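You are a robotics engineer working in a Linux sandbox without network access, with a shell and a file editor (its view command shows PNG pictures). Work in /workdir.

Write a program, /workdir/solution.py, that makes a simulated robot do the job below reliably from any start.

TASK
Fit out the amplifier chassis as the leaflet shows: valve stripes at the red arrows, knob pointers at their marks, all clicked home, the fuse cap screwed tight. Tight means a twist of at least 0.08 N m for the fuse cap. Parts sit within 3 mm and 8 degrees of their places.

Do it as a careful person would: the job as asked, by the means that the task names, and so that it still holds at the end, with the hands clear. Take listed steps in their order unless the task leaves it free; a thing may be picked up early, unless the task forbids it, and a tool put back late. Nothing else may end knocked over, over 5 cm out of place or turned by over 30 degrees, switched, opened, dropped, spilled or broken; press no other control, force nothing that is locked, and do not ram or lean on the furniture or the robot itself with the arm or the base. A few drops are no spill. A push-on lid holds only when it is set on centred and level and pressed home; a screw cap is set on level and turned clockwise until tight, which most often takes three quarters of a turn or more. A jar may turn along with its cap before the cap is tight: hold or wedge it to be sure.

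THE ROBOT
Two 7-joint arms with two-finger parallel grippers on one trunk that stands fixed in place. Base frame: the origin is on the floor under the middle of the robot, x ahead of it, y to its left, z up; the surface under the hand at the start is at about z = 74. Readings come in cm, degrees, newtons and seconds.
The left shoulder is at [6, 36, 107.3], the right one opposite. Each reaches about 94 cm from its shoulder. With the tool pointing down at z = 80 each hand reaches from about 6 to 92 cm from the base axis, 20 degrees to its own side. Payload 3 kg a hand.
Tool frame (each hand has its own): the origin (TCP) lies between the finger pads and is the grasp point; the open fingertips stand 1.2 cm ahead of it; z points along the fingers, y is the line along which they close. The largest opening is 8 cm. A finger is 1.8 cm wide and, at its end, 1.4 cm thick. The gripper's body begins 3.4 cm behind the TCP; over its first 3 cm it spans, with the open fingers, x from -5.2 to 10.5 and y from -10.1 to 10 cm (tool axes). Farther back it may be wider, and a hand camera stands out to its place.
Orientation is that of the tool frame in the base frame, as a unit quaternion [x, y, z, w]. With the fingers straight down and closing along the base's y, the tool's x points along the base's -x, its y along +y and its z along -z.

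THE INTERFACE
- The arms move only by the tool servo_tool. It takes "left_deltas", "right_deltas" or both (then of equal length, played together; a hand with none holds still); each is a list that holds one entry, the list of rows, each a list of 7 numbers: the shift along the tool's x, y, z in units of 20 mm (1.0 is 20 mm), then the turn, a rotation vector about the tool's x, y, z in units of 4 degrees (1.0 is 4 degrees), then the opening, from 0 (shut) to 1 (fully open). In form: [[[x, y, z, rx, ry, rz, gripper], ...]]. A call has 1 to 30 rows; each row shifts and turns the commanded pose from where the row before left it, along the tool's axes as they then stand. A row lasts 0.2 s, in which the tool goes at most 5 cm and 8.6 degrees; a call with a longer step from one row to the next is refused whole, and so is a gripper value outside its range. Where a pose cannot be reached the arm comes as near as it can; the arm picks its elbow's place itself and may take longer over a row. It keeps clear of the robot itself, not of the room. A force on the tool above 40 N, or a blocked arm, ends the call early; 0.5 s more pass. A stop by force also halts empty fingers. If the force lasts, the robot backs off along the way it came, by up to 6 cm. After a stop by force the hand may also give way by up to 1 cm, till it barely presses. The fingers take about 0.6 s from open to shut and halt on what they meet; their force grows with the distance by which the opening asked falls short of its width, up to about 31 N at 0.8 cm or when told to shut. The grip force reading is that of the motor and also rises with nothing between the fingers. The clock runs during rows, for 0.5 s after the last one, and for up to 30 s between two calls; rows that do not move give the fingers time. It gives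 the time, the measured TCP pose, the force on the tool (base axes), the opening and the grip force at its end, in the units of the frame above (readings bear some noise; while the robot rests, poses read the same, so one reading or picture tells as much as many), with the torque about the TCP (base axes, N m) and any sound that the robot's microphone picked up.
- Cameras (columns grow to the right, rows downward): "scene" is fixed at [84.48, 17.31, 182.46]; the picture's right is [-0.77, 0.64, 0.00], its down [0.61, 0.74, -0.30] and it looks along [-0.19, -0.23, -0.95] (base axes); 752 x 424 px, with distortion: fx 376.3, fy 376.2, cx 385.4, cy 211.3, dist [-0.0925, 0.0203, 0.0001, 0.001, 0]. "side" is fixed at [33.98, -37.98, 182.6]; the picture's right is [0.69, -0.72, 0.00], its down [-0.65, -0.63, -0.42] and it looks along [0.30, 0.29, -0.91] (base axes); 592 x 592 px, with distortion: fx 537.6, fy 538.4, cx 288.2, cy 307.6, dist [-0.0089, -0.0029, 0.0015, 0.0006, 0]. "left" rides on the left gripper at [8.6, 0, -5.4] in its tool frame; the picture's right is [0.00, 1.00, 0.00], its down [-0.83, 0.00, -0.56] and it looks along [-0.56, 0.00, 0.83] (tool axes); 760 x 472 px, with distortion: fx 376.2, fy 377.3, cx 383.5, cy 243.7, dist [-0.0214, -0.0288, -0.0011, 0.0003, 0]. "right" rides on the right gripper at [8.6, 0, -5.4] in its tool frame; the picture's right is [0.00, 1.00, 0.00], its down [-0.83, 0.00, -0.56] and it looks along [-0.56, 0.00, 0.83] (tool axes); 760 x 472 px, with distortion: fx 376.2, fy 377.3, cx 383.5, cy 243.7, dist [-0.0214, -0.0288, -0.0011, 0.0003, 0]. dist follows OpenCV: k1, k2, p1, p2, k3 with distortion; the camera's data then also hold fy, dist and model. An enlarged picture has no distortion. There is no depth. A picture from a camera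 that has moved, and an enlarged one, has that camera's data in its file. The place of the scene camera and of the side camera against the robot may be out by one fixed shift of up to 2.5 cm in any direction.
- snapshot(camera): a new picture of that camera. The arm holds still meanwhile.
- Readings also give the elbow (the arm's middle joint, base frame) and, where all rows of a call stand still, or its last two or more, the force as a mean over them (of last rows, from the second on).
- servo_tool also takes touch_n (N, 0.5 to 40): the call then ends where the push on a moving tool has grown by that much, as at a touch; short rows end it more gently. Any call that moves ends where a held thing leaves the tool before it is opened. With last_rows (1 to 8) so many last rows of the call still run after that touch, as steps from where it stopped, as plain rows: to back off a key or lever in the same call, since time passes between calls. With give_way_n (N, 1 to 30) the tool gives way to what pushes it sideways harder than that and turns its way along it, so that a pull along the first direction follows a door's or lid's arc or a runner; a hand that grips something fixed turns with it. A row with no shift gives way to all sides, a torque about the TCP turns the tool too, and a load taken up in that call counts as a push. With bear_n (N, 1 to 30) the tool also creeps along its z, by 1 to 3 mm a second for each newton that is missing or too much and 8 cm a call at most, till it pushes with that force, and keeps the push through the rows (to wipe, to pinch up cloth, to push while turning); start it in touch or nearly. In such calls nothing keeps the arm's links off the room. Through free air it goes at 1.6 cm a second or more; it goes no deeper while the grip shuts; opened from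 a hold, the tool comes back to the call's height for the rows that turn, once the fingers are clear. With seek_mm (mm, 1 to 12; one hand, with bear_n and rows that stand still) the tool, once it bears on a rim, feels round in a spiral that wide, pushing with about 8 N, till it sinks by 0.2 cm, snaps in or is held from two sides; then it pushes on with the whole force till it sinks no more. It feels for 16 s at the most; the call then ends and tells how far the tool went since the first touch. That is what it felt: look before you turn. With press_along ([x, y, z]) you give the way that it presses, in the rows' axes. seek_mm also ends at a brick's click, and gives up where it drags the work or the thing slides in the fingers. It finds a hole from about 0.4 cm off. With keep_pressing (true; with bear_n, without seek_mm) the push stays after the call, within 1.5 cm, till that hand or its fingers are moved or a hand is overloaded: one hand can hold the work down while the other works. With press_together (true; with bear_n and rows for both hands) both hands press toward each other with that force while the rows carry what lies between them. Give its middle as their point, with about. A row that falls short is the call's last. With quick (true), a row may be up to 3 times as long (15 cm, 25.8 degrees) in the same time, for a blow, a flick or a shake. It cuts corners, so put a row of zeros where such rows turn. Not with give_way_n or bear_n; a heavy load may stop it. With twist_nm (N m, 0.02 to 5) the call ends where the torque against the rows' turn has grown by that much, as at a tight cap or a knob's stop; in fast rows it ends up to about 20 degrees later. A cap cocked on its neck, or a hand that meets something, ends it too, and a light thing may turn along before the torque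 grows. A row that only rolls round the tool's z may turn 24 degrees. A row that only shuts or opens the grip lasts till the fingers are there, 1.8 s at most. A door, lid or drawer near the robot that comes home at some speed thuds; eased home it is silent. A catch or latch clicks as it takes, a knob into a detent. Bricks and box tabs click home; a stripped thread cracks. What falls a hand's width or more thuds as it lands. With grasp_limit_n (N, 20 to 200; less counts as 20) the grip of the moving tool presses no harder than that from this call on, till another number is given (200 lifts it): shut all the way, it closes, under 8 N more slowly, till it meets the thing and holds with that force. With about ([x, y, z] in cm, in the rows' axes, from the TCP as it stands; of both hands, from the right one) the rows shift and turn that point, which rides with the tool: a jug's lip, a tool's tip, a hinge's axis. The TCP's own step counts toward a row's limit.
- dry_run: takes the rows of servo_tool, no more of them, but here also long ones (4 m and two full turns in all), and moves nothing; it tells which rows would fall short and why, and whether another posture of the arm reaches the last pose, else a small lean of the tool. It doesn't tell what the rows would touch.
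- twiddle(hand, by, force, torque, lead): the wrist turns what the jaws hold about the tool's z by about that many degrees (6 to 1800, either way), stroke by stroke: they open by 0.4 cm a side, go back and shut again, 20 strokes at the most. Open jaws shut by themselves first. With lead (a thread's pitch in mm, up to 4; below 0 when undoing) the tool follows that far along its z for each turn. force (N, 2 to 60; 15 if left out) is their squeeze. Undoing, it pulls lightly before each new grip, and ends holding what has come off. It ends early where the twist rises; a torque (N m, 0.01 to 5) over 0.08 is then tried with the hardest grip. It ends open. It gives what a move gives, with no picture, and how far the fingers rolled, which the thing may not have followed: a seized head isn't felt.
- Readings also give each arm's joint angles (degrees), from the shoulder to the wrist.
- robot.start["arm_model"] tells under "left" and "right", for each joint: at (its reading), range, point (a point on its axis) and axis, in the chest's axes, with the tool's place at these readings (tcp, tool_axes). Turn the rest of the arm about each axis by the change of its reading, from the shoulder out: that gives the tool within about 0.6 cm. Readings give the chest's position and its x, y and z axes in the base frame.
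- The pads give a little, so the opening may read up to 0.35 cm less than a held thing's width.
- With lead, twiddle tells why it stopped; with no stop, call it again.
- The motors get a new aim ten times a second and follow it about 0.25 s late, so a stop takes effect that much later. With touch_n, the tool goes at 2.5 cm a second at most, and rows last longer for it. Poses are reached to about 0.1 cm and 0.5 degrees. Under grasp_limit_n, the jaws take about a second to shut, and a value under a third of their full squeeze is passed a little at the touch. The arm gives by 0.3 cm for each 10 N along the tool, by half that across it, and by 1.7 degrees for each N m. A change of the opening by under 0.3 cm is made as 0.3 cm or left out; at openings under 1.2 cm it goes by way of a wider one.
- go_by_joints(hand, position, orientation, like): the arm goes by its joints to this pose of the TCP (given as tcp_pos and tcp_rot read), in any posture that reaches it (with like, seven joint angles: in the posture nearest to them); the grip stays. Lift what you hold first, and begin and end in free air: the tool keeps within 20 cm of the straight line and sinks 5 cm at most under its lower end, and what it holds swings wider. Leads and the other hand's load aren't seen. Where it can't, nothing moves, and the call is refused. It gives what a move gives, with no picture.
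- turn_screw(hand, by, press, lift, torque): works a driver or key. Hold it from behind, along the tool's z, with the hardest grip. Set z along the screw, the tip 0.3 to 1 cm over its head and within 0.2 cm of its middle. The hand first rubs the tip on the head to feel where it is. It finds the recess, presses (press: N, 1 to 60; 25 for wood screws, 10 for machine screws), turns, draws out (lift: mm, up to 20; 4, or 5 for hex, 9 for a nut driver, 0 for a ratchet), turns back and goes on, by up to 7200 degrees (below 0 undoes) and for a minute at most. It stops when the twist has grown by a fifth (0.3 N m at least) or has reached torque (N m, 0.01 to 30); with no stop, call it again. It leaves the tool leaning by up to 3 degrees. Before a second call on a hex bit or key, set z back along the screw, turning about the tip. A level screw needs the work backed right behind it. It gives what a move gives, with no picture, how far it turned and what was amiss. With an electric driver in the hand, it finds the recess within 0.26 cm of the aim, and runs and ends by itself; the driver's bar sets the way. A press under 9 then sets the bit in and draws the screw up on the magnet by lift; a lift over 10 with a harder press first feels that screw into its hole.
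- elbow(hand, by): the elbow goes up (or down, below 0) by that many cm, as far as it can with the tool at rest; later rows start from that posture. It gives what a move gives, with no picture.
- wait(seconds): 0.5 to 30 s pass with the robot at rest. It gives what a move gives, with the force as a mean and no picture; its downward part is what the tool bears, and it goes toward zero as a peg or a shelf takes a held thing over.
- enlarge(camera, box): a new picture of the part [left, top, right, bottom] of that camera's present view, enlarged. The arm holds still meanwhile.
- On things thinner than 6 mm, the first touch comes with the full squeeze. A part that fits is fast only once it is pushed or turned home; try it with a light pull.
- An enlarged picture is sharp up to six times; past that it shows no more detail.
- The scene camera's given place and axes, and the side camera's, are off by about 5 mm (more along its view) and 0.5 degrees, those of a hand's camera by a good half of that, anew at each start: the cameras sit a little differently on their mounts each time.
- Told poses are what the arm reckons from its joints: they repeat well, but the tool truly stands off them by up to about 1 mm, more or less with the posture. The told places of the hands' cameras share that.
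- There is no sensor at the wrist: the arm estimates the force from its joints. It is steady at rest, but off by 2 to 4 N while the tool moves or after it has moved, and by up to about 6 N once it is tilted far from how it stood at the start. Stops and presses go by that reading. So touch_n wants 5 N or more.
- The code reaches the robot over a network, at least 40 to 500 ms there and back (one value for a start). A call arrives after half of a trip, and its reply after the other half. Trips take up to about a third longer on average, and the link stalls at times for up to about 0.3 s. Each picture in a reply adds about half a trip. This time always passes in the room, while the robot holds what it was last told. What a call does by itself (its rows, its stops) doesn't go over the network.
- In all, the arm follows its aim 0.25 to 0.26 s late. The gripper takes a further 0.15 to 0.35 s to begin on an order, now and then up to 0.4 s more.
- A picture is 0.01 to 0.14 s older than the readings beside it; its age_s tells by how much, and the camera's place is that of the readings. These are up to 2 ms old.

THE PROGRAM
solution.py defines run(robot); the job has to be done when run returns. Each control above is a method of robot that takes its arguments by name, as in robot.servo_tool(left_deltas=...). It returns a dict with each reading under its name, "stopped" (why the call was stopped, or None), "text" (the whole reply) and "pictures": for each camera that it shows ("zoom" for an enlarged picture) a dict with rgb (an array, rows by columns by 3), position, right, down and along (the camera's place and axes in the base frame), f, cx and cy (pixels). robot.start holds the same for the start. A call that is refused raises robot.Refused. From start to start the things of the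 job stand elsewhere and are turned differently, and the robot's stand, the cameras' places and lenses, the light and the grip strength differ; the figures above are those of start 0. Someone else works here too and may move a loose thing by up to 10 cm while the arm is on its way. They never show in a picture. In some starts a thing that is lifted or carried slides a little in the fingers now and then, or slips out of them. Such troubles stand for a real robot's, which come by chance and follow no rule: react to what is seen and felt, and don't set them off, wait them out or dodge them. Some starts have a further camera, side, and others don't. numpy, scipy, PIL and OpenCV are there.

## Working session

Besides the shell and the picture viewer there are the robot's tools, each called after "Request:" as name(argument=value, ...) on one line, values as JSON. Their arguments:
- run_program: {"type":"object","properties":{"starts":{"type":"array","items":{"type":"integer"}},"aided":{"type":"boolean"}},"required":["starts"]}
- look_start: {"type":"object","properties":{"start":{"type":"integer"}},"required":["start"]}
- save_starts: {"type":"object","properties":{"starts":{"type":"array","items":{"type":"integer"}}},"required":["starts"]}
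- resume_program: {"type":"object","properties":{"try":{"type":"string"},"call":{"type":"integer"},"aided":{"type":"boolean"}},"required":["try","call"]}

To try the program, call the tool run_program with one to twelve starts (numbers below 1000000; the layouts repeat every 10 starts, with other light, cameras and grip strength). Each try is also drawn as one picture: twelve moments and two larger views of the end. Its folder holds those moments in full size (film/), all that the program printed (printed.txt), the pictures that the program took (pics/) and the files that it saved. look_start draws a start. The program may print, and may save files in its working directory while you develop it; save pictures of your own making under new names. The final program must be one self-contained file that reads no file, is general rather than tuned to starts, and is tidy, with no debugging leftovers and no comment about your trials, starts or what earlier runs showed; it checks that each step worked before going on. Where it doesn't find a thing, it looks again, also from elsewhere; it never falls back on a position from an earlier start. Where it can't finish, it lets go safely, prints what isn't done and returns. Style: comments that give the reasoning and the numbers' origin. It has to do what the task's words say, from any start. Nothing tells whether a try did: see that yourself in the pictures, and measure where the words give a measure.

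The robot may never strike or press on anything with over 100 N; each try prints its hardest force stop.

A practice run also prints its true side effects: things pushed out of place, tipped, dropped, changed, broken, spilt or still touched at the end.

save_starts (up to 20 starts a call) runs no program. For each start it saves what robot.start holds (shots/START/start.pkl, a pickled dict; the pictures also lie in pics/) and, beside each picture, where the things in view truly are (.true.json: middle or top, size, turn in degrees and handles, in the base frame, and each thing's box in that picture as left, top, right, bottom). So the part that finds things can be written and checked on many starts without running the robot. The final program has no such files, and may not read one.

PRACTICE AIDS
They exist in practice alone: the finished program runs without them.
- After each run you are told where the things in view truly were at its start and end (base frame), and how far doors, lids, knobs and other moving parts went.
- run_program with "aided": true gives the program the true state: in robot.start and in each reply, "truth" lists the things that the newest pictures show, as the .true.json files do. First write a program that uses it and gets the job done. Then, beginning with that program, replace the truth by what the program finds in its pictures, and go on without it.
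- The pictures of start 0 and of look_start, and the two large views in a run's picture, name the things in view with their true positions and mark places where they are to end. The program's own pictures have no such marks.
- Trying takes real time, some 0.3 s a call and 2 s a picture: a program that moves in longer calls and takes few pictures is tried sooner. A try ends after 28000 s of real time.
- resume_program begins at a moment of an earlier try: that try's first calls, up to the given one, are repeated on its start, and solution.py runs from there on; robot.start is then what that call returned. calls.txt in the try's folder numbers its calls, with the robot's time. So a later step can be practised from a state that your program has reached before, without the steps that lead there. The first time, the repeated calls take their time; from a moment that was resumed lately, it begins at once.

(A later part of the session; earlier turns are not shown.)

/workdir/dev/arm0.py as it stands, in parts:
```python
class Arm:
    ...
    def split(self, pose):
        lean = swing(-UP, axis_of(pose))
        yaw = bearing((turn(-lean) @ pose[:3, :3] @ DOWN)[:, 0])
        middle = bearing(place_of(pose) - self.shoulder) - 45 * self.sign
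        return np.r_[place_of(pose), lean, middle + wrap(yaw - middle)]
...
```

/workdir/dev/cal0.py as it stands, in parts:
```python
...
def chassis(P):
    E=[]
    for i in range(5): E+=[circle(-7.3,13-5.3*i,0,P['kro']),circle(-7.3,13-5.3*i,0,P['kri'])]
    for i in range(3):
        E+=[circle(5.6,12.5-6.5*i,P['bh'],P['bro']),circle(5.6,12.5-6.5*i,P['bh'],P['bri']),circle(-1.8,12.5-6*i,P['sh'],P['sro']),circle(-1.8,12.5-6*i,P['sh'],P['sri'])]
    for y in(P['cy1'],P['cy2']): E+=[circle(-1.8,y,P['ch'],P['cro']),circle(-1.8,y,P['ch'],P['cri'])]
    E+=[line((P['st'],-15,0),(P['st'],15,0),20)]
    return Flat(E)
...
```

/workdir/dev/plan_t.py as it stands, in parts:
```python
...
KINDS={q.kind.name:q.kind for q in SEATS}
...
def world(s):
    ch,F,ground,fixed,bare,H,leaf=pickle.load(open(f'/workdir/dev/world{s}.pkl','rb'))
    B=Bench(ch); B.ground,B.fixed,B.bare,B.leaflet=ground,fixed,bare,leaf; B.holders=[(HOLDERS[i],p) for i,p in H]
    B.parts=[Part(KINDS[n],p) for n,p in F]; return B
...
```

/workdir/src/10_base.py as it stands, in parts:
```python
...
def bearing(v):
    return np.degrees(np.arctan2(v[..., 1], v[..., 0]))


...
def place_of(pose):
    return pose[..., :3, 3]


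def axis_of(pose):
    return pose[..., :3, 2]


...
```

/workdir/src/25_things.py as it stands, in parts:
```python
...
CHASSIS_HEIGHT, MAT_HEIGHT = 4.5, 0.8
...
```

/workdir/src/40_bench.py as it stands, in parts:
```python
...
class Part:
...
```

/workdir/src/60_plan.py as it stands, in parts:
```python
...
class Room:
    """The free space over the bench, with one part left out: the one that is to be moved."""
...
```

```bash
cd /workdir && cat src/70_scout.py src/80_job.py
```

```text
# ---------------------------------------------------------------------------------------------
# Getting about and looking.  One arm works at a time; the other waits at its home.
# ---------------------------------------------------------------------------------------------

TABLE = np.array([68.0, 0.0, 74.0])      # a point on the table, in the middle of what both arms reach


def seen_from(arm, target, azimuth, slant):
    """A liking for lines of sight with that slant, that far to the side of the one from the shoulder."""
    wish = np.cos(np.radians(slant)) * UP - np.sin(np.radians(slant)) * heading(bearing(target - arm.shoulder) + azimuth)
    return lambda rays: -angle_between(rays, wish) / 6.0


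def unlike(views, part):
    """A liking for lines of sight that add most to the views taken of a part, and show its ends if it lies.

    A picture tells only in which plane through the eye the part's axis lies, so these planes should cross.
    """
    axis, taken = axis_of(part.pose), [place_of(view.camera) - part.place for view in views]
    ends = 4.0 * (part.kind.topsy and part.tilt > 45.0)

    def liking(rays):
        news = [angle_between(rays, ray).clip(0.0, 65.0) / 28.0 + 3.0 * norm(np.cross(unit(np.cross(axis, rays)), unit(np.cross(axis, ray))))
                for ray in taken]
        return np.min(news or [0.0], axis=0) - np.abs(angle_between(rays, UP) - 36.0) / 20.0 + ends * np.abs(rays @ axis).clip(0.0, 0.55)
    return liking


class Scout:
    def __init__(self, robot):
        self.arms = [Arm(robot, "left"), Arm(robot, "right")]
        # Until the chassis is found, this stands for things of any height that may be on the table.
        self.bench = Bench(frame(place=TABLE + (MAT_HEIGHT + CHASSIS_HEIGHT) * UP))
        self.bench.fixed += 13.0

    def travel(self, arm, goal):
        room = Room(self.bench, arm.load)
        for mover, pose in [(other, other.home) for other in self.arms if other is not arm] + [(arm, goal)]:
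            for attempt in range(4):  # a row that falls short is a call's last
                if mover.is_at(pose):
                    break
                if mover.wound or attempt == 2:
                    mover.unwind()
                if why := mover.follow(room.route(mover, pose)):
                    raise Mishap(f"the {mover.side} arm was stopped on its way: {why}", place_of(mover.tool))
        if not arm.is_at(goal):
            raise Mishap(f"the {arm.side} arm doesn't reach {place_of(goal).round()}")

    def look(self, arms, target, width, distance, liking, part=None):
        """A picture of a point, or of the part there, from the best place that a hand can get to."""
        room = Room(self.bench, part)
        azimuth, slant, farther = grid(np.arange(0, 360, 15), np.arange(8, 58, 7), [0, 5, 10]).T
        choices = []
        for arm in arms:
            tools = arm.viewpoints(target, azimuth, slant, distance + farther)
            eyes = place_of(tools @ arm.lens)
            way = norm(place_of(tools) - place_of(arm.tool)) / 40.0 + angle_between(tools[:, :3, 0], arm.tool[:3, 0]) / 180.0
            costs = 2.0 * arm.posture(tools)[0] + 0.15 * farther + way - liking(unit(eyes - target))
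            if part:
                costs += 6.0 * room.hidden(part.kind.hull(part.pose)[::5], eyes)
            costs[room.shortfall(arm, tools) > -1.0] = np.inf
            choices.append((costs.min(), arm, tools[costs.argmin()]))
        cost, arm, tool = min(choices, key=lambda choice: choice[0])
        if np.isinf(cost):
            return []
        self.travel(arm, tool)
        return [arm.picture(target, width)]

    def arm_for(self, point):
        return min(self.arms, key=lambda arm: norm(point - arm.shoulder))

    def locate(self, uncalibrated=()):
        """Find the chassis in a wide picture; then fit it in close ones, and with it the cameras of these arms."""
        for azimuth, arm in itertools.product((0.0, 40.0, -40.0), self.arms):
            target = TABLE + [0.0, 8.0 * arm.sign, 5.0]
            chassis = find_chassis(self.look([arm], target, 200.0, 42.0, seen_from(arm, target, azimuth, 25.0)), TABLE)
            if chassis is None:
                continue
            self.bench.move_chassis(chassis)
            views = []
            for arm in sorted(self.arms, key=lambda other: other is not arm):
                target = place_of(chassis) + [0.0, 4.0 * arm.sign, 0.0]
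                # Only views from different distances tell an error along the camera's axis from one of height.
                for side, slant, distance in ((65, 36, 21), (0, 8, 42), (0, 45, 32), (-65, 36, 21)):
                    views += self.look([arm], target, 30.0, distance, seen_from(arm, target, side, slant))
            for view in views:
                self.bench.mask(view)
            chassis = calibrate(views, chassis, uncalibrated)
            if all(sight_chassis(view, chassis) is not None for view in views):
                return self.bench.move_chassis(chassis)
        raise Mishap("the chassis is nowhere to be seen")

    def survey(self, slant=22.0):
        """Picture the table around the chassis, patch by patch and from two sides, and map it."""
        middle, views, wide = place_of(self.bench.chassis), [], []
        for arm in sorted(self.arms, key=lambda arm: arm.is_at(arm.home)):
            patches = [(-21, 9), (-21, 27), (-21, 44), (-4, 44), (-4, 27), (13, 27), (13, 44)]
            targets = [middle + [x, y * arm.sign, -3.8] for x, y in patches]
            for side, order in ((45.0, targets), (-45.0, targets[::-1])):
                for target in order:
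                    views += self.look([arm], target, 36.0, 38.0, seen_from(arm, target, side, slant))
            target = middle + [0.0, 12.0 * arm.sign, 0.0]
            wide += self.look([arm], target, 200.0, 42.0, seen_from(arm, target, 0.0, slant + 3.0))
        self.bench.find_furniture(views + wide)
        self.bench.find_anew(views, middle + [-4.0, 0.0, 0.0], (27.0, 55.0))

    def search_near(self, point):
        """Look around a point for the parts that are missing, also on the chassis."""
        target, arm, views = np.r_[point[:2], self.bench.supports()[cells_of(point)] + 1.0], self.arm_for(point), []
        for side, slant in ((60, 29), (0, 8), (0, 36), (-60, 29)):
            views += self.look([arm], target, 42.0, 36.0, seen_from(arm, target, side, slant))
        self.bench.find_anew(views, target, (14.7, 14.7))

    def study(self, part, views=()):
        """Look at a part closely, from more sides until its pose and its right end are sure and its mark is read."""
        kind, views = part.kind, list(views)
        part.marked, sure = part.marked and part.fast, False  # a part that is fast keeps its spin, even if its mark is hidden
        for count in range(2, 6):
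            for _ in range(count - len(views)):
                views += self.look(self.arms, part.place, kind.length + 8.0, 20.0, unlike(views, part), part)
            for view in views:
                self.bench.mask(view, part)
            flips = (0.0, 180.0) if kind.topsy and not part.seat else (0.0,)
            poses = np.array([polish(views, kind, part.pose @ frame(turn([flip, 0.0, 0.0]))) for flip in flips])
            scores = agreement(views, kind.shape, poses)
            sure = scores.max() > SURE and (part.seat or self.bench.possible(kind, poses)[scores.argmax()])
            if sure:
                self.bench.put(part, self.bench.settle(views, kind, poses[scores.argmax()]))
                if len(flips) > 1 and np.ptp(scores) < 0.06 or count == 2 and scores.max() < SURE + 0.25:
                    continue
                if not kind.mark or part.tilt > 45.0:
                    break
                if (pose := read_mark(views, kind, part.pose)) is not None:
                    part.pose, part.marked = pose, True
                    break
            elif count > 2:
                break
        if not sure:
            raise Lost(part, "isn't where it was")


# ---------------------------------------------------------------------------------------------
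# The job
# ---------------------------------------------------------------------------------------------

MOVES = 15               # tries for one seat; a lying part takes three moves when all goes well
TOUCH = 7.0              # a push that counts as a touch; the force reading drifts by up to 4 N
PRESS = 33.0             # push fits take up to 30 N, and the arm backs off at 40
# Where a part is tried around its aim if it meets a rim: an even spiral out to 0.34 cm.  The
# seats take their parts from about 0.1 cm off, and the aim may be out by twice that.
PROBES = 0.06 * np.sqrt(np.arange(32.0))[:, None] * heading(137.5 * np.arange(32.0))


def squared(hold, endwise):
    """A part's pose in the tool's frame once the pads have centred it and, by its sides, turned it flat to them."""
    along = axis_of(hold) * [1, endwise, 1]
    return frame(turn(swing(axis_of(hold), along)) @ hold[:3, :3], place_of(hold) * [1, 0, 1])


class Job(Scout):

    # ---- taking and leaving

    def approach(self, part, move):
        """Come down around a part, after a last look at it from just above, and shut the fingers."""
        arm, kind = move.arm, part.kind
        rise = kind.hull(part.pose)[:, 2].max() + 1.5 - carry(move.start, fingers(move.opening))[:, 2].min()
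        hover = shifted(move.start, max(rise, 3.5) * UP - move.roll)
        arm.aperture = move.opening
        self.travel(arm, hover)
        view = arm.picture(part.place, kind.length + 6.0)
        self.bench.mask(view, part)
        pose, score = best_fit([view], kind.shape, part.pose[None], doubt((0.15, 0.15, 0.03), 0.5), (0.3, 0.2, 0.12))
        if score < SURE or norm(place_of(pose) - part.place) > 0.25:
            pose = part.pose
            self.study(part)
            if norm(place_of(pose) - part.place) > 0.2 or angle_between(axis_of(pose), axis_of(part.pose)) > 5.0:
                raise Mishap(f"the {kind.name} has moved")
            self.travel(arm, hover)
        pose = shifted(pose, move.roll)
        start = shifted(move.start, place_of(pose) - place_of(move.pose))
        arm.glide(shifted(start, 3.0 * UP - move.roll))
        if move.roll.any():
            astride = shifted(start, ASTRIDE * kind.radius * UP)
            arm.glide(shifted(astride, -move.roll), 0.3, touch_n=TOUCH)
            arm.glide(astride, 0.1, touch_n=TOUCH)
        arm.glide(start, 0.3, touch_n=TOUCH)
        if arm.tool[2, 3] > start[2, 3] + 0.5:  # a finger that lands on the part itself stops higher up than that
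            raise Lost(part, "or something next to it is in the fingers' way")
        arm.grip(0.0)
        endwise = move.width == kind.length
        if abs(arm.opening - move.width) > 0.5 + 0.2 * endwise or arm.opening < kind.radius:  # the pads give by up to 0.35 cm
            arm.grip(move.opening)
            raise Lost(part, "isn't between the fingers as it should be")
        arm.load, arm.touched, arm.hold = part, part, squared(np.linalg.inv(arm.tool) @ pose, endwise)

    def lift(self, arm, opening):
        part = arm.load
        if arm.glide(shifted(arm.tool, 1.6 * UP), 0.4, touch_n=20.0):
            self.let_go(arm, opening)
            raise Lost(part, "didn't come up freely")
        part.seat, part.fast = None, False

    def aim(self, arm, goal, lift):
        """Hold the part that high over its goal, and take a picture that tells how it sits in the fingers."""
        kind = arm.load.kind
        self.travel(arm, shifted(goal @ np.linalg.inv(arm.hold), lift * UP))
        view = arm.picture(place_of(arm.tool @ arm.hold) - 0.25 * kind.length * UP, kind.length + 12.0)
        arm.hold = np.linalg.inv(arm.tool) @ fit_held(view, kind, arm.tool @ arm.hold)
        return view

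    def let_go(self, arm, opening):
        """Open the fingers and rise until they are clear of the part."""
        part, arm.load = arm.load, None
        self.bench.put(part, arm.tool @ arm.hold)
        arm.grip(opening)
        rise = part.kind.hull(part.pose)[:, 2].max() + 1.5 - carry(arm.tool, fingers(opening))[:, 2].min()
        arm.glide(shifted(arm.tool, max(rise, 3.5) * UP), 1.0)

    def put_down(self, arm, goal, opening):
        self.aim(arm, goal, 1.8)
        # Short rows keep the touch light, although the stop takes effect 0.25 s late.
        arm.glide(shifted(goal @ np.linalg.inv(arm.hold), -0.9 * UP), 0.085, touch_n=5.0)
        self.let_go(arm, opening)

    def put_aside(self, arm):
        """Put down what the hand holds, in any way in which it will rest."""
        if (goal := Room(self.bench, arm.load).rest_for(arm)) is None:
            raise Mishap(f"there is no room to put down the {arm.load.kind.name}")
        self.put_down(arm, goal, min(arm.opening + 2.0, 8.0))

    # ---- fitting

    def sight(self, arm, seat, spin):
        """The tool's pose for a part at home.  With part and chassis in one picture, the errors of arm and camera drop out."""
        view = self.aim(arm, seat.pose(self.bench.chassis, spin=spin), seat.mouth - seat.depth + 1.3)
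        self.bench.mask(view, arm.load)
        view.hide(arm.load.kind.hull(arm.tool @ arm.hold))
        if (chassis := sight_chassis(view, self.bench.chassis)) is None:
            raise Moved("the chassis isn't where it was")
        creep = (place_of(chassis) - place_of(self.bench.chassis)) * [1, 1, 0]  # the pushes shift it a little
        self.bench.move_chassis(shifted(self.bench.chassis, 0.6 * creep))
        return seat.pose(chassis, spin=spin) @ np.linalg.inv(arm.hold)

    def press(self, arm, tool, seat):
        """Lower the part lightly and, unless it has met a rim, push it home."""
        arm.push(shifted(tool, -0.6 * UP), TOUCH)
        height = arm.tool[2, 3] - tool[2, 3]
        if not seat.clicks:
            arm.load.fast = height <= seat.entered
        elif height <= seat.entered:
            # A push bends the arm up by 0.05 cm for each N, and outwards by a quarter of that.
            inward = unit((arm.shoulder - place_of(tool)) * [1, 1, 0])
            arm.push(shifted(arm.tool, (1.7 + height) * (inward / 4.0 - UP)), PRESS)

    def insert(self, arm, goal, seat):
        """Try the part at its aim and then around it.  It is lifted in between, as sliding on a rim would tilt it."""
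        mouth, spin = seat.mouth - seat.depth, bearing((np.linalg.inv(self.bench.chassis) @ goal)[:3, 0])
        for number, probe in enumerate(PROBES):
            if number % 8 == 0:  # it may have slid in the fingers meanwhile
                tool = self.sight(arm, seat, spin)
            arm.glide(shifted(tool, probe + (mouth + 0.45) * UP), 0.5)
            self.press(arm, shifted(tool, probe), seat)
            if arm.load.fast:
                return
            arm.glide(frame(arm.tool[:3, :3], [*arm.tool[:2, 3], tool[2, 3] + mouth + 0.7]), 0.5)
        raise Mishap(f"the {seat.kind.name} didn't go into its seat")

    def screw_on(self, arm):
        """Turn the cap until the twist has twice in a row reached nearly twice what is asked for."""
        part, start, stops = arm.load, arm.tool, 0
        arm.load = None
        for _ in range(30):  # the thread takes about two turns, or 16 strokes
            arm.reply = arm.robot.twiddle(hand=arm.side, by=45.0, force=15.0, torque=0.15, lead=1.5)
            stops = stops + 1 if "twist" in (arm.reply["stopped"] or "") else 0
            arm.aperture = arm.opening
            start[2, 3] = arm.tool[2, 3]
            arm.glide(start)
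            if stops == 2:
                break
        arm.load = part
        return stops == 2

    def install(self, arm, goal, move):
        part, seat = arm.load, move.seat
        if part.seat:  # it may only have to be turned, set upright or pressed
            tool = goal @ np.linalg.inv(arm.hold)
            arm.glide(frame(tool[:3, :3], [*tool[:2, 3], arm.tool[2, 3]]), 0.5)
            self.press(arm, tool, seat)
            if not part.fast:
                self.lift(arm, move.opening)
        if not part.fast:
            self.insert(arm, goal, seat)
        if seat.kind is FUSE_CAP:
            part.fast = self.screw_on(arm)
        self.let_go(arm, move.opening)
        if not (part.fast and seat.kind is FUSE_CAP):  # black on black, it is better felt than seen
            self.verify(part, seat, [arm.picture(part.place, part.kind.length + 6.0)])

    def verify(self, part, seat, views=()):
        """Look at a part that has been fitted.  Rework is a risk, so a fault has to show twice.

        In between the chassis is sighted anew: a part that clings to an opening finger drags it along.
        """
        placing, fast = np.linalg.inv(self.bench.chassis) @ part.pose, part.fast
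        with contextlib.suppress(Lost):
            self.study(part, views)
        if not self.is_home(part):
            part.pose, part.seat, part.fast = self.bench.chassis @ placing, seat, fast
            self.locate()
            self.study(part)

    def is_home(self, part):
        """Whether a part is fast, and well within the 8 degrees that are asked for.  Its seat leaves it 0.1 cm of play."""
        if not part.fast:
            return False
        error = np.linalg.inv(part.seat.pose(self.bench.chassis)) @ part.pose
        return (norm(error[:2, 3]) < 0.5 and abs(error[2, 3]) < 0.4 and part.tilt < part.seat.lean
                and (not part.kind.mark or part.marked and abs(bearing(error[:3, 0])) < 5.0))

    def is_done(self, seat):
        return any(part.seat is seat and self.is_home(part) for part in self.bench.parts)

    def choose(self, seat):
        """The part for a seat and its next move, or else a move that gets a neighbour out of its way."""
        parts = ([part for part in self.bench.parts if part.seat is seat]
                 or [part for part in self.bench.parts if part.kind is seat.kind and not part.seat])
        if not parts:
            raise Missing(f"no {seat.kind.name} is to be seen")
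        part = min(parts, key=lambda part: Planner(self.bench, self.arms, part, seat).effort())
        if not part.seat:
            self.study(part)
        planner = Planner(self.bench, self.arms, part, seat)
        move, eased = planner.best(), {}
        for other in self.bench.parts if move is None or planner.effort() > AWKWARD else ():
            if other is not part and not other.seat and (gap := norm(other.place - part.place)) < 15.0:
                eased[other] = min(Planner(self.bench, self.arms, part, seat, other).effort(), 99.0) + 0.1 * gap
        for other in sorted(eased, key=eased.get):
            if move is None or eased[other] + DETOUR < planner.effort():
                self.study(other)
                if away := Planner(self.bench, self.arms, other, next(s for s in SEATS if s.kind is other.kind)).away_from(part.place):
                    return other, away
        if move is None:
            raise Stuck(f"the {part.kind.name} can't be taken")
        return part, move

    def advance(self, seat):
        """Make one move that brings a part nearer to this seat."""
        part, move = self.choose(seat)
        goal = move.end @ np.linalg.inv(move.start) @ move.pose
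        self.bench.failures.append(move.start)  # it counts as one until the part has been taken
        self.approach(part, move)
        if not (move.seat and part.seat is move.seat):
            self.lift(move.arm, move.opening)
        self.bench.failures.pop()
        if move.seat:
            self.install(move.arm, goal, move)
        else:
            self.put_down(move.arm, goal, move.opening)

    def recover(self, mishap):
        """Get the hands free, and find again whatever has gone astray."""
        for arm in self.arms:
            if arm.load:
                self.put_aside(arm)
        if isinstance(mishap, Moved):
            self.locate()
        if isinstance(mishap, (Missing, Moved)):
            self.survey()
        elif mishap.place is not None:
            self.search_near(mishap.place)

    def attempt(self, step, *arguments):
        """Take a step, and if it goes wrong put things in order again, as far as that can be done.  Gives the mishaps."""
        mishaps = []
        for _ in range(4):
            try:
                step(*arguments)
                break
            except Mishap as mishap:
                print(f"Trouble: {mishap}.")
                mishaps.append(mishap)
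                step, arguments = self.recover, [mishap]
        return mishaps

    def fit(self, seat):
        covered = [other for other in SEATS[:SEATS.index(seat)] if other.spot == seat.spot]
        for _ in range(MOVES):
            if self.is_done(seat) or not all(map(self.is_done, covered)) or any(arm.load for arm in self.arms):
                break
            if any(isinstance(mishap, Stuck) for mishap in self.attempt(self.advance, seat)):
                break

    def inspect(self):
        """Look again at each part that shows: fitting its neighbours may have disturbed it."""
        for part in sorted(self.bench.parts, key=lambda part: -part.place[1]):
            if part.fast and part.kind not in (SMALL_VALVE, FUSE, FUSE_CAP):
                self.attempt(self.verify, part, part.seat)

    def finish(self):
        """Bring both hands clear of the work, and tell what isn't done."""
        for arm in self.arms:
            if arm.load:
                self.attempt(self.put_aside, arm)
            self.attempt(self.travel, arm, arm.home)
        for number, seat in enumerate(SEATS, 1):
            if not self.is_done(seat):
                print(f"Not done: step {number}, the {seat.kind.name}.")


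def run(robot):
    job = Job(robot)
    try:
        job.locate(job.arms)
        job.survey()
        for _ in range(3):
            for seat in SEATS:
                job.fit(seat)
            job.inspect()
            if all(map(job.is_done, SEATS)):
                break
    except Mishap as mishap:
        print(f"Trouble: {mishap}.")
    job.finish()
```

```bash
cd /workdir && cat dev/devtail.py dev/plan_t.py dev/t.py; ls dev; ls runs | tail -12; cat build.sh dev/log.sh
```

```text
# ================= DEV =================
import time, pickle, traceback, os
np.set_printoptions(precision=2, suppress=True, linewidth=220)
class Spy:
    def __init__(s, robot): s.r = robot; s.start = robot.start; s.Refused = robot.Refused; s.n = 0; s.clock = 0; s.truth = robot.start.get('truth')
    def __getattr__(s, name):
        f = getattr(s.r, name)
        def call(**kw):
            r = f(**kw); s.n += 1; s.clock = r.get('clock', s.clock); s.truth = r.get('truth') or s.truth
            if name not in ('enlarge', 'snapshot'):
                side = kw.get('hand') or ('left' if 'left_deltas' in kw else 'right')
                extra = [l[:200] for l in r['text'].split('\n') if l and not l.startswith(('left_', 'right_', 'chest', 'clock', 'left joints', 'right joints'))]
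                how = {k: v for k, v in kw.items() if 'deltas' not in k and k != 'press_along'}
                if extra or how or VERBOSE: print(f'    #{s.n} t={s.clock:.0f} {side[0]} {how or ""} p={r[side + "_tcp_pos"]} F={r[side + "_ft_force"]} o={r[side + "_opening"]} g={r[side + "_grip_force"]}', *extra, flush=True)
            return r
        return call
VERBOSE = False
SPY = None
def desc(pose): return f'{place_of(pose)} tilt {angle_between(axis_of(pose), UP):.1f}/{bearing(axis_of(pose)):.0f} spin {bearing(pose[:3, 0]):.1f}'
def wrap_method(cls, name, before=None, after=None):
    f = getattr(cls, name) if cls else globals()[name]
    def g(*a, **k):
        if before: before(*a, **k)
        r = f(*a, **k)
        if after: after(r, *a, **k)
        return r
    setattr(cls, name, g) if cls else globals().__setitem__(name, g)
def overlay(v, items, name):
    im = np.ascontiguousarray((255 * (v.rgb[:, :, ::-1] / 255.) ** 0.8).astype(np.uint8)); im[v.clear == 0] = im[v.clear == 0] * 0.6
    for shape, pose, c in items:
        X, T, w = v.outline(shape, pose[None])
        for u in v.project(X[0][w[0] > 0]):
            if abs(u).max() < 3000: cv2.circle(im, (int(u[0] * 16), int(u[1] * 16)), 22, c, -1, cv2.LINE_AA, 4)
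    cv2.imwrite(f'o{SPY.n:04d}_{name}.jpg', im)
def near_truth(place):
    t = min(SPY.truth or [], key=lambda t: norm(place - t['centre']), default=None)
    return f"| truth {t['name']} {t['centre']} tilt {t.get('tilt')} yaw {t.get('yaw')}" if t and norm(place - t['centre']) < 2 else ''
LAST = {}
def _pic(v, arm, *a): LAST['view'] = v; LAST.setdefault('views', []).append(v); del LAST['views'][:-7]
wrap_method(Arm, 'picture', after=_pic)
def keep(v, name, **more):
    pickle.dump(dict(side=v.arm.side, tool=v.tool, mount=v.arm.mount, white=v.arm.white, told=v.told, f=v.f, centre=v.centre, scale=v.scale, opening=v.arm.opening, n=SPY.n, truth=SPY.truth, **more), open(f'k{SPY.n:04d}_{name}.pkl', 'wb'))
def _held(pose, view, kind, guess):
    sc = agreement([view], kind.shape, pose[None])[0]
    d = np.linalg.inv(view.tool) @ pose; g = np.linalg.inv(view.tool) @ guess
    print(f'  held #{SPY.n} score {sc:.2f} shift {place_of(d) - place_of(g)} spin {wrap(bearing((np.linalg.inv(guess) @ pose)[:3, 0])):.1f} at {place_of(pose)}', near_truth(place_of(pose)))
    overlay(view, [(kind.shape, guess, (0, 0, 255)), (kind.shape, pose, (0, 255, 0))], 'held')
    keep(view, 'held', kind=kind.name, guess=guess)
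wrap_method(None, 'fit_held', after=_held)
def _sight(pose, view, ch):
    wire = CHASSIS.wire[view.shows(carry(ch, CHASSIS.wire[:, :3]))]
    print(f'  chassis #{SPY.n} n {len(wire)}', None if pose is None else (place_of(pose) - place_of(ch), round(float(agreement([view], Flat([wire]), pose[None])[0]), 2) if len(wire) else 0))
    if pose is None: overlay(view, [(CHASSIS, ch, (0, 0, 255))], 'chassis')
wrap_method(None, 'sight_chassis', after=_sight)
wrap_method(Scout, 'locate', lambda job, *a: print(f'  locate #{SPY.n} from {desc(job.bench.chassis)}'), lambda r, job, *a: print(f'  located #{SPY.n} {desc(job.bench.chassis)}', near_truth(place_of(job.bench.chassis) + 0.8 * UP)))
def _study0(job, part, views=()): LAST['n'] = SPY.n; LAST['pose'] = part.pose; LAST['k'] = LAST['views'][-1] if LAST.get('views') else None; LAST['given'] = list(views)
def _study(r, job, part, views=()):
    V = LAST['views']; V = LAST['given'] + V[(V.index(LAST['k']) + 1 if LAST['k'] in V else 0):]
    sc, fl = agreement(V, part.kind.shape, np.array([part.pose, part.pose @ frame(turn([180.0, 0, 0]))]))
    print(f'  study #{LAST["n"]}-{SPY.n} {part.kind.name} views {len(V)} score {sc:.2f}{f"/{fl:.2f}" if part.kind.topsy else ""} {desc(part.pose)} marked {part.marked} moved {part.place - place_of(LAST["pose"])}',
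          f'off seat {part.place - place_of(part.seat.pose(job.bench.chassis))}' if part.seat else '', near_truth(part.place))
    if sc < 0.6:
        for i, v in enumerate(V): overlay(v, [(part.kind.shape, part.pose, (0, 255, 0))], f'study{i}')
wrap_method(Scout, 'study', _study0, _study)
def _appr(job, part, m):
    lean = lambda T: angle_between(axis_of(T), -UP)
    print(f'  move #{SPY.n} {m.arm.side} cost {m.cost:.1f} lean {lean(m.start):.0f}/{lean(m.end):.0f} w {m.width:.1f} op {m.opening:.1f} from {place_of(m.start)} to {place_of(m.end)}', 'SEAT' if m.seat else '', f'ROLL {m.roll}' if m.roll.any() else '')
wrap_method(Job, 'approach', _appr, lambda *a: _ref(*a))
_bf = best_fit
def best_fit(views, shape, guesses, prior, reaches, tolerance=0.12):
    r = _bf(views, shape, guesses, prior, reaches, tolerance)
    if shape is CHASSIS_OUTLINE: print(f'  outline #{SPY.n} score {r[1]:.2f} {desc(r[0])}')
    if reaches == (0.3, 0.2, 0.12) and len(views) == 1:
        print(f'  hover #{SPY.n} score {r[1]:.2f} shift {place_of(r[0]) - place_of(guesses[0])}')
        if r[1] < 0.6: overlay(views[0], [(shape, r[0], (0, 255, 0))], 'hover')
    return r
class Abort(Exception): pass
def _fitted(r, job, seat):
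    LAST['job'] = job
    if not job.is_done(seat):
        LAST['failed'] = LAST.get('failed', 0) + 1; print('SEAT FAILED', SEATS.index(seat))
        if LAST['failed'] > ABORT[0]: raise Abort
def _rec(job, m):
    LAST['job'] = job; LAST['troubles'] = LAST.get('troubles', 0) + 1
    if LAST['troubles'] > ABORT[1] or time.time() - T0 > ABORT[2]: raise Abort
ABORT = [1, 14, 4200]
wrap_method(Job, 'recover', _rec)
def dump_bench(b, name): pickle.dump((b.chassis, [(p.kind.name, p.pose) for p in b.parts], b.ground, b.fixed, b.bare, [(HOLDERS.index(h), p) for h, p in b.holders], b.leaflet), open(name, "wb"))
wrap_method(Job, "recover", lambda job, m: isinstance(m, Stuck) and dump_bench(job.bench, f"world_{SPY.n}.pkl"))
wrap_method(Arm, 'unwind', lambda arm: print(f'  unwind #{SPY.n} {arm.side}', arm.reply[arm.side + '_joint angles']))
def _press(r, job, arm, tool, seat): print(f'  press #{SPY.n} ok {arm.load.fast} above {arm.tool[2, 3] - tool[2, 3]:.2f} off {(place_of(arm.tool) - place_of(tool))[:2]}')
wrap_method(Job, 'press', after=_press)
def _ref(r, job, part, m):
    print(f'  gripped #{SPY.n} o={m.arm.opening} hold {place_of(m.arm.hold)}')
wrap_method(Job, 'fit', lambda job, seat: job.is_done(seat) or print(f'=== {SEATS.index(seat)} {seat.kind.name} #{SPY.n} t={SPY.clock:.0f} real={time.time() - T0:.0f}', flush=True),
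            _fitted)
def _anew(r, b, *a):
    print(f'found {len(b.parts)} #{SPY.n} t={SPY.clock:.0f} real={time.time() - T0:.0f} chassis {desc(b.chassis)} holders {len(b.holders)}')
    for p in b.parts:
        if not p.seat: print('     ', p.kind.name, desc(p.pose), near_truth(p.place))
wrap_method(Bench, 'find_anew', after=_anew)
RESULT = []
_run = run
def run(robot):
    global SPY, T0
    SPY, T0 = Spy(robot), time.time()
    try: (globals().get('experiment') or _run)(SPY)
    except Abort: print('ABORTED')
    except Exception: print(traceback.format_exc())
    job = LAST.get('job')
    print('RESULT', job and ''.join('+' if job.is_done(s) else '-' for s in SEATS), 'troubles', LAST.get('troubles', 0), f't={SPY.clock:.0f} real={time.time() - T0:.0f} calls={SPY.n}')
exec(open("/workdir/dev/env.py").read())
import pickle
np.set_printoptions(precision=1,suppress=True,linewidth=200)
KINDS={q.kind.name:q.kind for q in SEATS}
class R: start=pickle.load(open(sorted(glob.glob('/workdir/shots/*/start.pkl'))[0],'rb'))
def world(s):
    ch,F,ground,fixed,bare,H,leaf=pickle.load(open(f'/workdir/dev/world{s}.pkl','rb'))
    B=Bench(ch); B.ground,B.fixed,B.bare,B.leaflet=ground,fixed,bare,leaf; B.holders=[(HOLDERS[i],p) for i,p in H]
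    B.parts=[Part(KINDS[n],p) for n,p in F]; return B
def simulate(B,rng,seats=SEATS):
    job=Job(R); job.bench=B; job.study=lambda part: setattr(part,'marked',part.tilt<45); out=[]
    for p in B.parts: p.pose=p.pose@frame(yawed(rng.uniform(0,360)))
    for seat in seats:
        line=seat.kind.name[:8]+':'
        for hop in range(10):
            try: p,m=job.choose(seat)
            except Stuck:
                p=min((p for p in B.parts if p.kind is seat.kind and not p.seat),key=lambda p:p.tilt)
                line+=f' FAIL {p.place-place_of(B.chassis)} tilt {p.tilt:.0f}'; p.pose=seat.pose(B.chassis); p.seat=seat; break
            lean=lambda T:angle_between(axis_of(T),-UP)
            if p.kind is not seat.kind: line+=f' <{p.kind.name[:8]}{(p.place-place_of(B.chassis))[:2]}>'
            p.pose=m.end@np.linalg.inv(m.start)@m.pose
            line+=f' {m.arm.side[0]}{lean(m.start):.0f}/{lean(m.end):.0f}'+('E' if m.width>4 else '')+(f'R{norm(m.roll):.1f}' if m.roll.any() else '')+('s' if m.opening-m.width<0.9 else '')+f'({m.cost:.0f})'+('_' if p.tilt>45 else '')
            if m.seat: p.seat=seat; p.pose=seat.pose(B.chassis); break
        out.append(line)
    return out
if __name__=='__main__':
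  for s in map(int,sys.argv[1:]):
    t0=time.time(); B=world(s); have=[p.kind for p in B.parts]
    if len(have)<18: print('start',s,'incomplete'); continue
    print('start',s,' | '.join(simulate(B,np.random.default_rng(s),SEATS[:int(os.environ.get('N',18))])),round(time.time()-t0),flush=True)
exec(open("/workdir/dev/env.py").read())
import pickle,cProfile,pstats,resource
cv2.setNumThreads(1)
np.set_printoptions(precision=1,suppress=True,linewidth=200)
def one(s):
    t0=time.process_time()
    V,T,arms=views_of(s); C=np.array([t['centre'] for t in T if 'chassis' in t['name']][0]); C[2]=79.3
    ch=calibrate([v for v in V if v.tag=='cal'],frame(place=C),list(arms.values()))
    B=Bench(ch); S=[v for v in V if v.tag=='survey']
    B.find_furniture(S+[v for v in V if v.tag=='wide']); t1=time.process_time()
    B.find_anew(S,place_of(ch)+[-4,0,0],(27,55)); F=B.parts
    print('start',s,round(t1-t0),round(time.process_time()-t1),len(F),len(B.holders),'MB',resource.getrusage(0).ru_maxrss//1024)
    for p in F:
        t=min(T,key=lambda t:norm(p.place-t['centre'])); ok=norm(p.place-t["centre"])<0.25 and abs(p.tilt-t['tilt'])<8 and t['name'][:3] in (p.kind.name[:3],'gla')
        if (not ok and (p.tilt>1 or p.kind.name[:4] not in ("yell","whit","fuse") or p.kind is FUSE)): print('  ',p.kind.name.ljust(17),p.place-C,round(p.tilt),round(float(bearing(axis_of(p.pose)))),*((t['name'],t['tilt'],p.place-t['centre']) if norm(p.place-t['centre'])<1.5 else ()))
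    W=[q.kind for q in SEATS]; [W.remove(p.kind) for p in F]
    if W: print('   missing',[k.name for k in W])
for s in map(int,sys.argv[1:]):
    if DEBUG: cProfile.run('one(s)','/tmp/p'); pstats.Stats('/tmp/p').sort_stats('cumtime').print_stats(45)
    else: one(s)
arm0.py
base.py
cal0.py
cap_t.py
ch.pkl
ch2.pkl
ch3.pkl
collect.py
data.py
devtail.py
env.py
exp_drag.py
exp_end.py
exp_tip.py
h1.py
h2.py
h3.py
inst.pkl
io_.py
log.sh
look.py
m_ch.py
m_ch2.py
m_ch3.py
m_f.py
m_p.py
meas.py
mont.py
p3.py
p4.py
plan_t.py
prof.py
prof2.py
prof3.py
ptr.py
ptr2.py
runpics.py
show.py
sub.py
t.py
t2.py
t3.py
trials.sh
world0.pkl
world1.pkl
world11.pkl
world14.pkl
world17.pkl
world2.pkl
world3.pkl
world4.pkl
world5.pkl
world6.pkl
world7.pkl
world8.pkl
world9.pkl
x_nip.py
x_press.py
x_reach.py
020_start13
021_start10
021_start12
021_start16
021_start17
021_start18
022_start16
023_start10
024_start10
025_start10
026_start10
027_start17
#!/bin/bash
# build.sh [final | experiment file]
cd /workdir
if [ "$1" = final ]; then cat src/[0-9]*.py > solution.py; else cat src/[0-9]*.py dev/devtail.py $1 > solution.py; fi
python3 -m py_compile solution.py && wc -l solution.py
#!/bin/bash
# log.sh run [from to]  - condensed log
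grep -v "^      [a-z]" runs/$1/printed.txt | sed 's/ stops so far: [0-9]*, the hardest at [0-9]* N//' | grep -v "^    #.*g=[0-9.]*$" | sed 's/stopped in row 5 (.* hand): it sank and bears again.*/SANK/; s/the [a-z]* tool went since the first touch/went/; s/stopped in row [0-9]* (.* hand): the force on the tool changed by as much.*/TOUCH/; s/{.seek_mm.: \([0-9.]*\), .bear_n.: \([0-9.]*\)}/seek\1,\2/; s/| truth [a-z ]*/| /; s/; the commanded pose.*//; s/array//; s/hand out of reach, approached as far as the arm can/REACH/; s/  */ /g; s/ marked False//' | cut -c1-${W:-210} | awk -v a=${2:-0} -v b=${3:-99999} '{ if (match($0,/#[0-9]+/)) n=substr($0,RSTART+1,RLENGTH-1)+0; if (n>=a && n<=b) print }'
```

```bash
cd /workdir && export OMP_NUM_THREADS=1 && python3 - <<'E'
s=open('dev/plan_t.py').read()
s=s.replace("    B.parts=[Part(KINDS[n],p) for n,p in F]; return B","    for h,p in B.holders: p[2,3]=B.table+MAT_HEIGHT+h.height\n    B.parts=[Part(KINDS[n],p) for n,p in F]; return B")
open('dev/plan_t.py','w').write(s)
E
timeout 570 python3 dev/plan_t.py 9 3 1 4 5
```

```text
start 9 output v: l7/8(2) | output v: l15/15(5) | rectifie: l8/8(11) r0/0(2) | small va: l0/0(2) | small va: l7/8(2) | small va: FAIL [ 3.9 23.2 -3.5] tilt 90 | screenin: r0/0(3) | screenin: r0/0(3) | screenin: r0/0(32)_ l45/45(16) r7/8(2) | filter c: r45/45(17) r7/8(4) | filter c: r32/60s(28) r8/7(3) | fuse: r0/0(6) | fuse cap: r0/0(5) | red knob: r0/0(8) | blue kno: l15/15(17) l7/8s(6) | green kn: l7/8s(7) | yellow k: r0/0s(7) | white kn: l8/8s(17) 54
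start 3 output v: l8/8(4) | output v: <small va[ 3.7 25.5]> l0/10E(39)_ l23/3R1.8s(80)_ l37/53(19) l15/15(6) | rectifie: l8/8(16) r15/15(5) | small va: l0/0(2) | small va: l7/8(3) | small va: l45/45(17) r8/8(3) | screenin: r15/15(9) | screenin: r15/15(5) | screenin: r0/10E(36)_ r45/45(15) r8/8(3) | filter c: r18/15(35)_ r45/45(18) r8/8(2) | filter c: l45/45(16) r8/8(3) | fuse: r7/8(6) | fuse cap: r0/0(5) | red knob: r7/8(6) | blue kno: l7/8s(9) | green kn: l7/8s(7) | yellow k: r7/8s(7) | white kn: l0/0s(13) 72
start 1 output v: l0/0(1) | output v: r32/60(23) r0/0(2) | rectifie: l7/8(5) | small va: l1/0(2) | small va: l7/8(3) | small va: r17/15(42)_ l45/45(19) l8/8(3) | screenin: r0/0(3) | screenin: r45/45(23) r0/0(4) | screenin: r18/18(42)_ l45/45(17) l8/8(2) | filter c: r45/45(17) r8/8(3) | filter c: r29/60(21) r8/7(3) | fuse: r0/0(5) | fuse cap: r30/30(37)_ r52/38(34) r0/0(7) | red knob: r15/15s(13) | blue kno: l7/8s(9) | green kn: l15/15s(11) | yellow k: r22/23(20) l0/0s(7) | white kn: r0/0s(11) 66
start 4 output v: l15/15(14) l15/15(4) | output v: l23/22(9) | rectifie: l15/15(12) r7/7(3) | small va: l0/0(2) | small va: l7/7(5) | small va: l15/15(6) | screenin: r8/7(5) | screenin: r10/10E(41)_ r37/52(21) r0/0(4) | screenin: r0/0(42)_ r45/45(19) r0/0(2) | filter c: r7/7(3) | filter c: r30/60(18) r0/0(2) | fuse: r0/0(6) | fuse cap: r30/60(21) r0/0(4) | red knob: r7/7(4) | blue kno: r7/7s(7) | green kn: l6/30(19) l8/7s(7) | yellow k: r6/30(17) r7/7s(6) | white kn: l15/15s(14) 62
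start 5 output v: l0/0(1) | output v: l1/0(44)_ l30/60(18) l0/0(1) | rectifie: l0/0(2) | small va: l0/0(2) | small va: l7/8(2) | small va: l10/10E(50)_ r45/45(24) r8/8(3) | screenin: r8/8(12) l0/0(2) | screenin: r7/8(7) | screenin: r0/0(5) | filter c: r30/60(16) r7/8(3) | filter c: r1/10(29)_ r30/60(17) r0/0(2) | fuse: r0/0(5) | fuse cap: r0/0(5) | red knob: r15/15(10) | blue kno: l7/7s(10) | green kn: l7/7s(8) | yellow k: r15/15(17) r8/7s(7) | white kn: l7/8s(11) 55
```

```bash
cd /workdir && export OMP_NUM_THREADS=1 && cat > /tmp/w.py <<'E'
import sys
sys.argv=sys.argv[:1]+sys.argv[1:]
src=open('/workdir/dev/plan_t.py').read().split("if __name__")[0]
exec(src)
s=int(sys.argv[1]); B=world(s)
print('chassis',place_of(B.chassis),bearing(B.chassis[:3,0]))
for h,p in B.holders: print('holder',h.width,h.length,place_of(p),bearing(p[:3,0]))
for p in B.parts: print(p.kind.name,p.place,round(p.tilt),round(float(bearing(axis_of(p.pose)))))
R_=Room(B)
im=np.clip((R_.heights-74)*25,0,255).astype(np.uint8)[100:450,150:750][::-1,::-1]
im=cv2.applyColorMap(im,cv2.COLORMAP_TURBO)
cv2.imwrite('/workdir/pics/a.png',cv2.resize(im,None,fx=2,fy=2,interpolation=cv2.INTER_NEAREST))
E
python3 /tmp/w.py 9; ls shots; ls shots/9 shots/19 2>/dev/null
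```

```text
chassis [ 71.5 -11.1  79.3] 0.1439048464110407
holder 5.0 21.0 [71.  18.9 76. ] 0.03674583707328465
holder 3.6 3.6 [ 71.  -50.1  76. ] 179.9016222631887
holder 5.4 21.0 [80.  18.9 76.2] 0.07019395439600189
rectifier valve [79.9 25.9 79. ] 0 -178
output valve [80.  18.9 79.8] 0 -137
output valve [79.9 11.9 79.8] 0 140
small valve [70.9 25.9 78.1] 0 -159
small valve [70.9 18.9 78.1] 0 -76
fuse [ 71.  -50.1  76.4] 0 -141
filter capacitor [ 44.6 -33.3  75.8] 90 67
filter capacitor [ 71.  -45.9  76.5] 90 2
screening can [ 81.4 -34.1  78. ] 0 160
screening can [ 81.5 -48.1  78. ] 0 158
screening can [ 76.7 -38.4  76.2] 90 -8
small valve [75.4 12.1 75.8] 90 -107
fuse cap [ 62.  -53.2  75.9] 0 -39
white knob [60.6 22.1 75.7] 0 162
red knob [ 61.2 -44.6  75.7] 0 131
yellow knob [ 63.9 -36.1  75.7] 0 -178
green knob [58.9 27.  75.7] 0 -159
blue knob [53.5 12.1 74.9] 0 -170
0
1
10
11
12
13
14
15
16
17
18
19
2
3
4
5
6
7
8
9
shots/19:
pics
start.pkl

shots/9:
pics
start.pkl
```

View /workdir/pics/a.png

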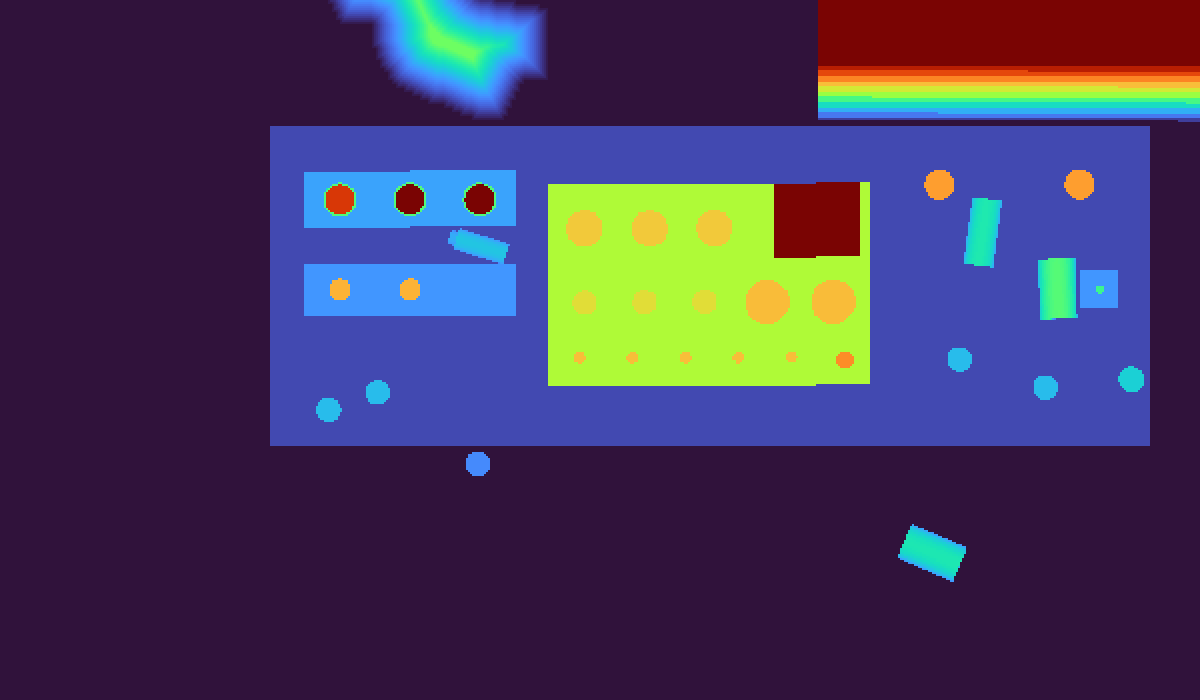

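```bash
cd /workdir; cat dev/x_nip.py; grep -l -i "nip" runs/*/printed.txt | head
```

```text
def experiment(robot):
    global VERBOSE
    L, Rr = Arm(robot, 'left'), Arm(robot, 'right')
    def truth(name, near):
        return min((t for t in robot.truth if name in t['name']), key=lambda t: norm(np.subtract(t['centre'][:2], near)))
    def nip(arm, name, near, along, lean, dig, radius, shift=0.0):
        t = truth(name, near); c = np.array(t['centre'], float) + [0.05, 0.05, 0.1] + shift * heading(along)
        x = heading(along); y = np.cross(-UP, x)
        axes = turn(x * lean) @ np.transpose([x, y, -UP])
        tool = frame(axes, c + axes[:, 2] * (dig - 1.2))
        arm.aperture = 2 * radius + 0.8
        arm.glide(frame(arm.tool[:3, :3], [*arm.tool[:2, 3], max(arm.tool[2, 3], 84)]))
        arm.glide(shifted(tool, 12 * UP) if norm(place_of(arm.tool) - c) > 15 else shifted(tool, 4 * UP))
        arm.glide(shifted(tool, 3 * UP)); why = arm.glide(tool, 0.3, touch_n=7.0)
        e = place_of(arm.tool) - place_of(tool)
        arm.grip(0.0); o0 = arm.opening
        arm.glide(shifted(arm.tool, 1.0 * UP), 0.4); o1 = arm.opening
        os_ = []
        for k in range(3):
            arm.reply = robot.wait(seconds=4); os_.append(arm.opening)
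        arm.picture(c, 14); z = truth(name, near)['centre']
        print('NIP', name, 'lean', lean, axis_of(tool), 'dig', dig, 'err', e, why and why[:30], 'openings', o0, o1, os_, 'grip', arm.reply[arm.side + '_grip_force'], 'centre', t['centre'], z, flush=True)
        arm.glide(shifted(arm.tool, -0.9 * UP), 0.2, touch_n=5.0); arm.grip(2 * radius + 0.8); arm.glide(shifted(arm.tool, 5 * UP)); arm.picture(c, 14)
    robot.wait(seconds=8); L.picture(np.array([60., 23, 76]), 40)
    for dig in (-0.6, -0.75, -0.5):
        nip(L, 'output', (89.6, 23.1), -88.0, 16.0, dig, 1.38, 1.5)
    L.glide(shifted(L.tool, 15 * UP)); L.glide(L.home)
    for dig in (-0.2, -0.4, -0.6, -0.8):
        nip(Rr, 'capacitor', (67.4, -24.1), 79.0, 0.0, dig, 1.75)
runs/019_start13/printed.txt
```

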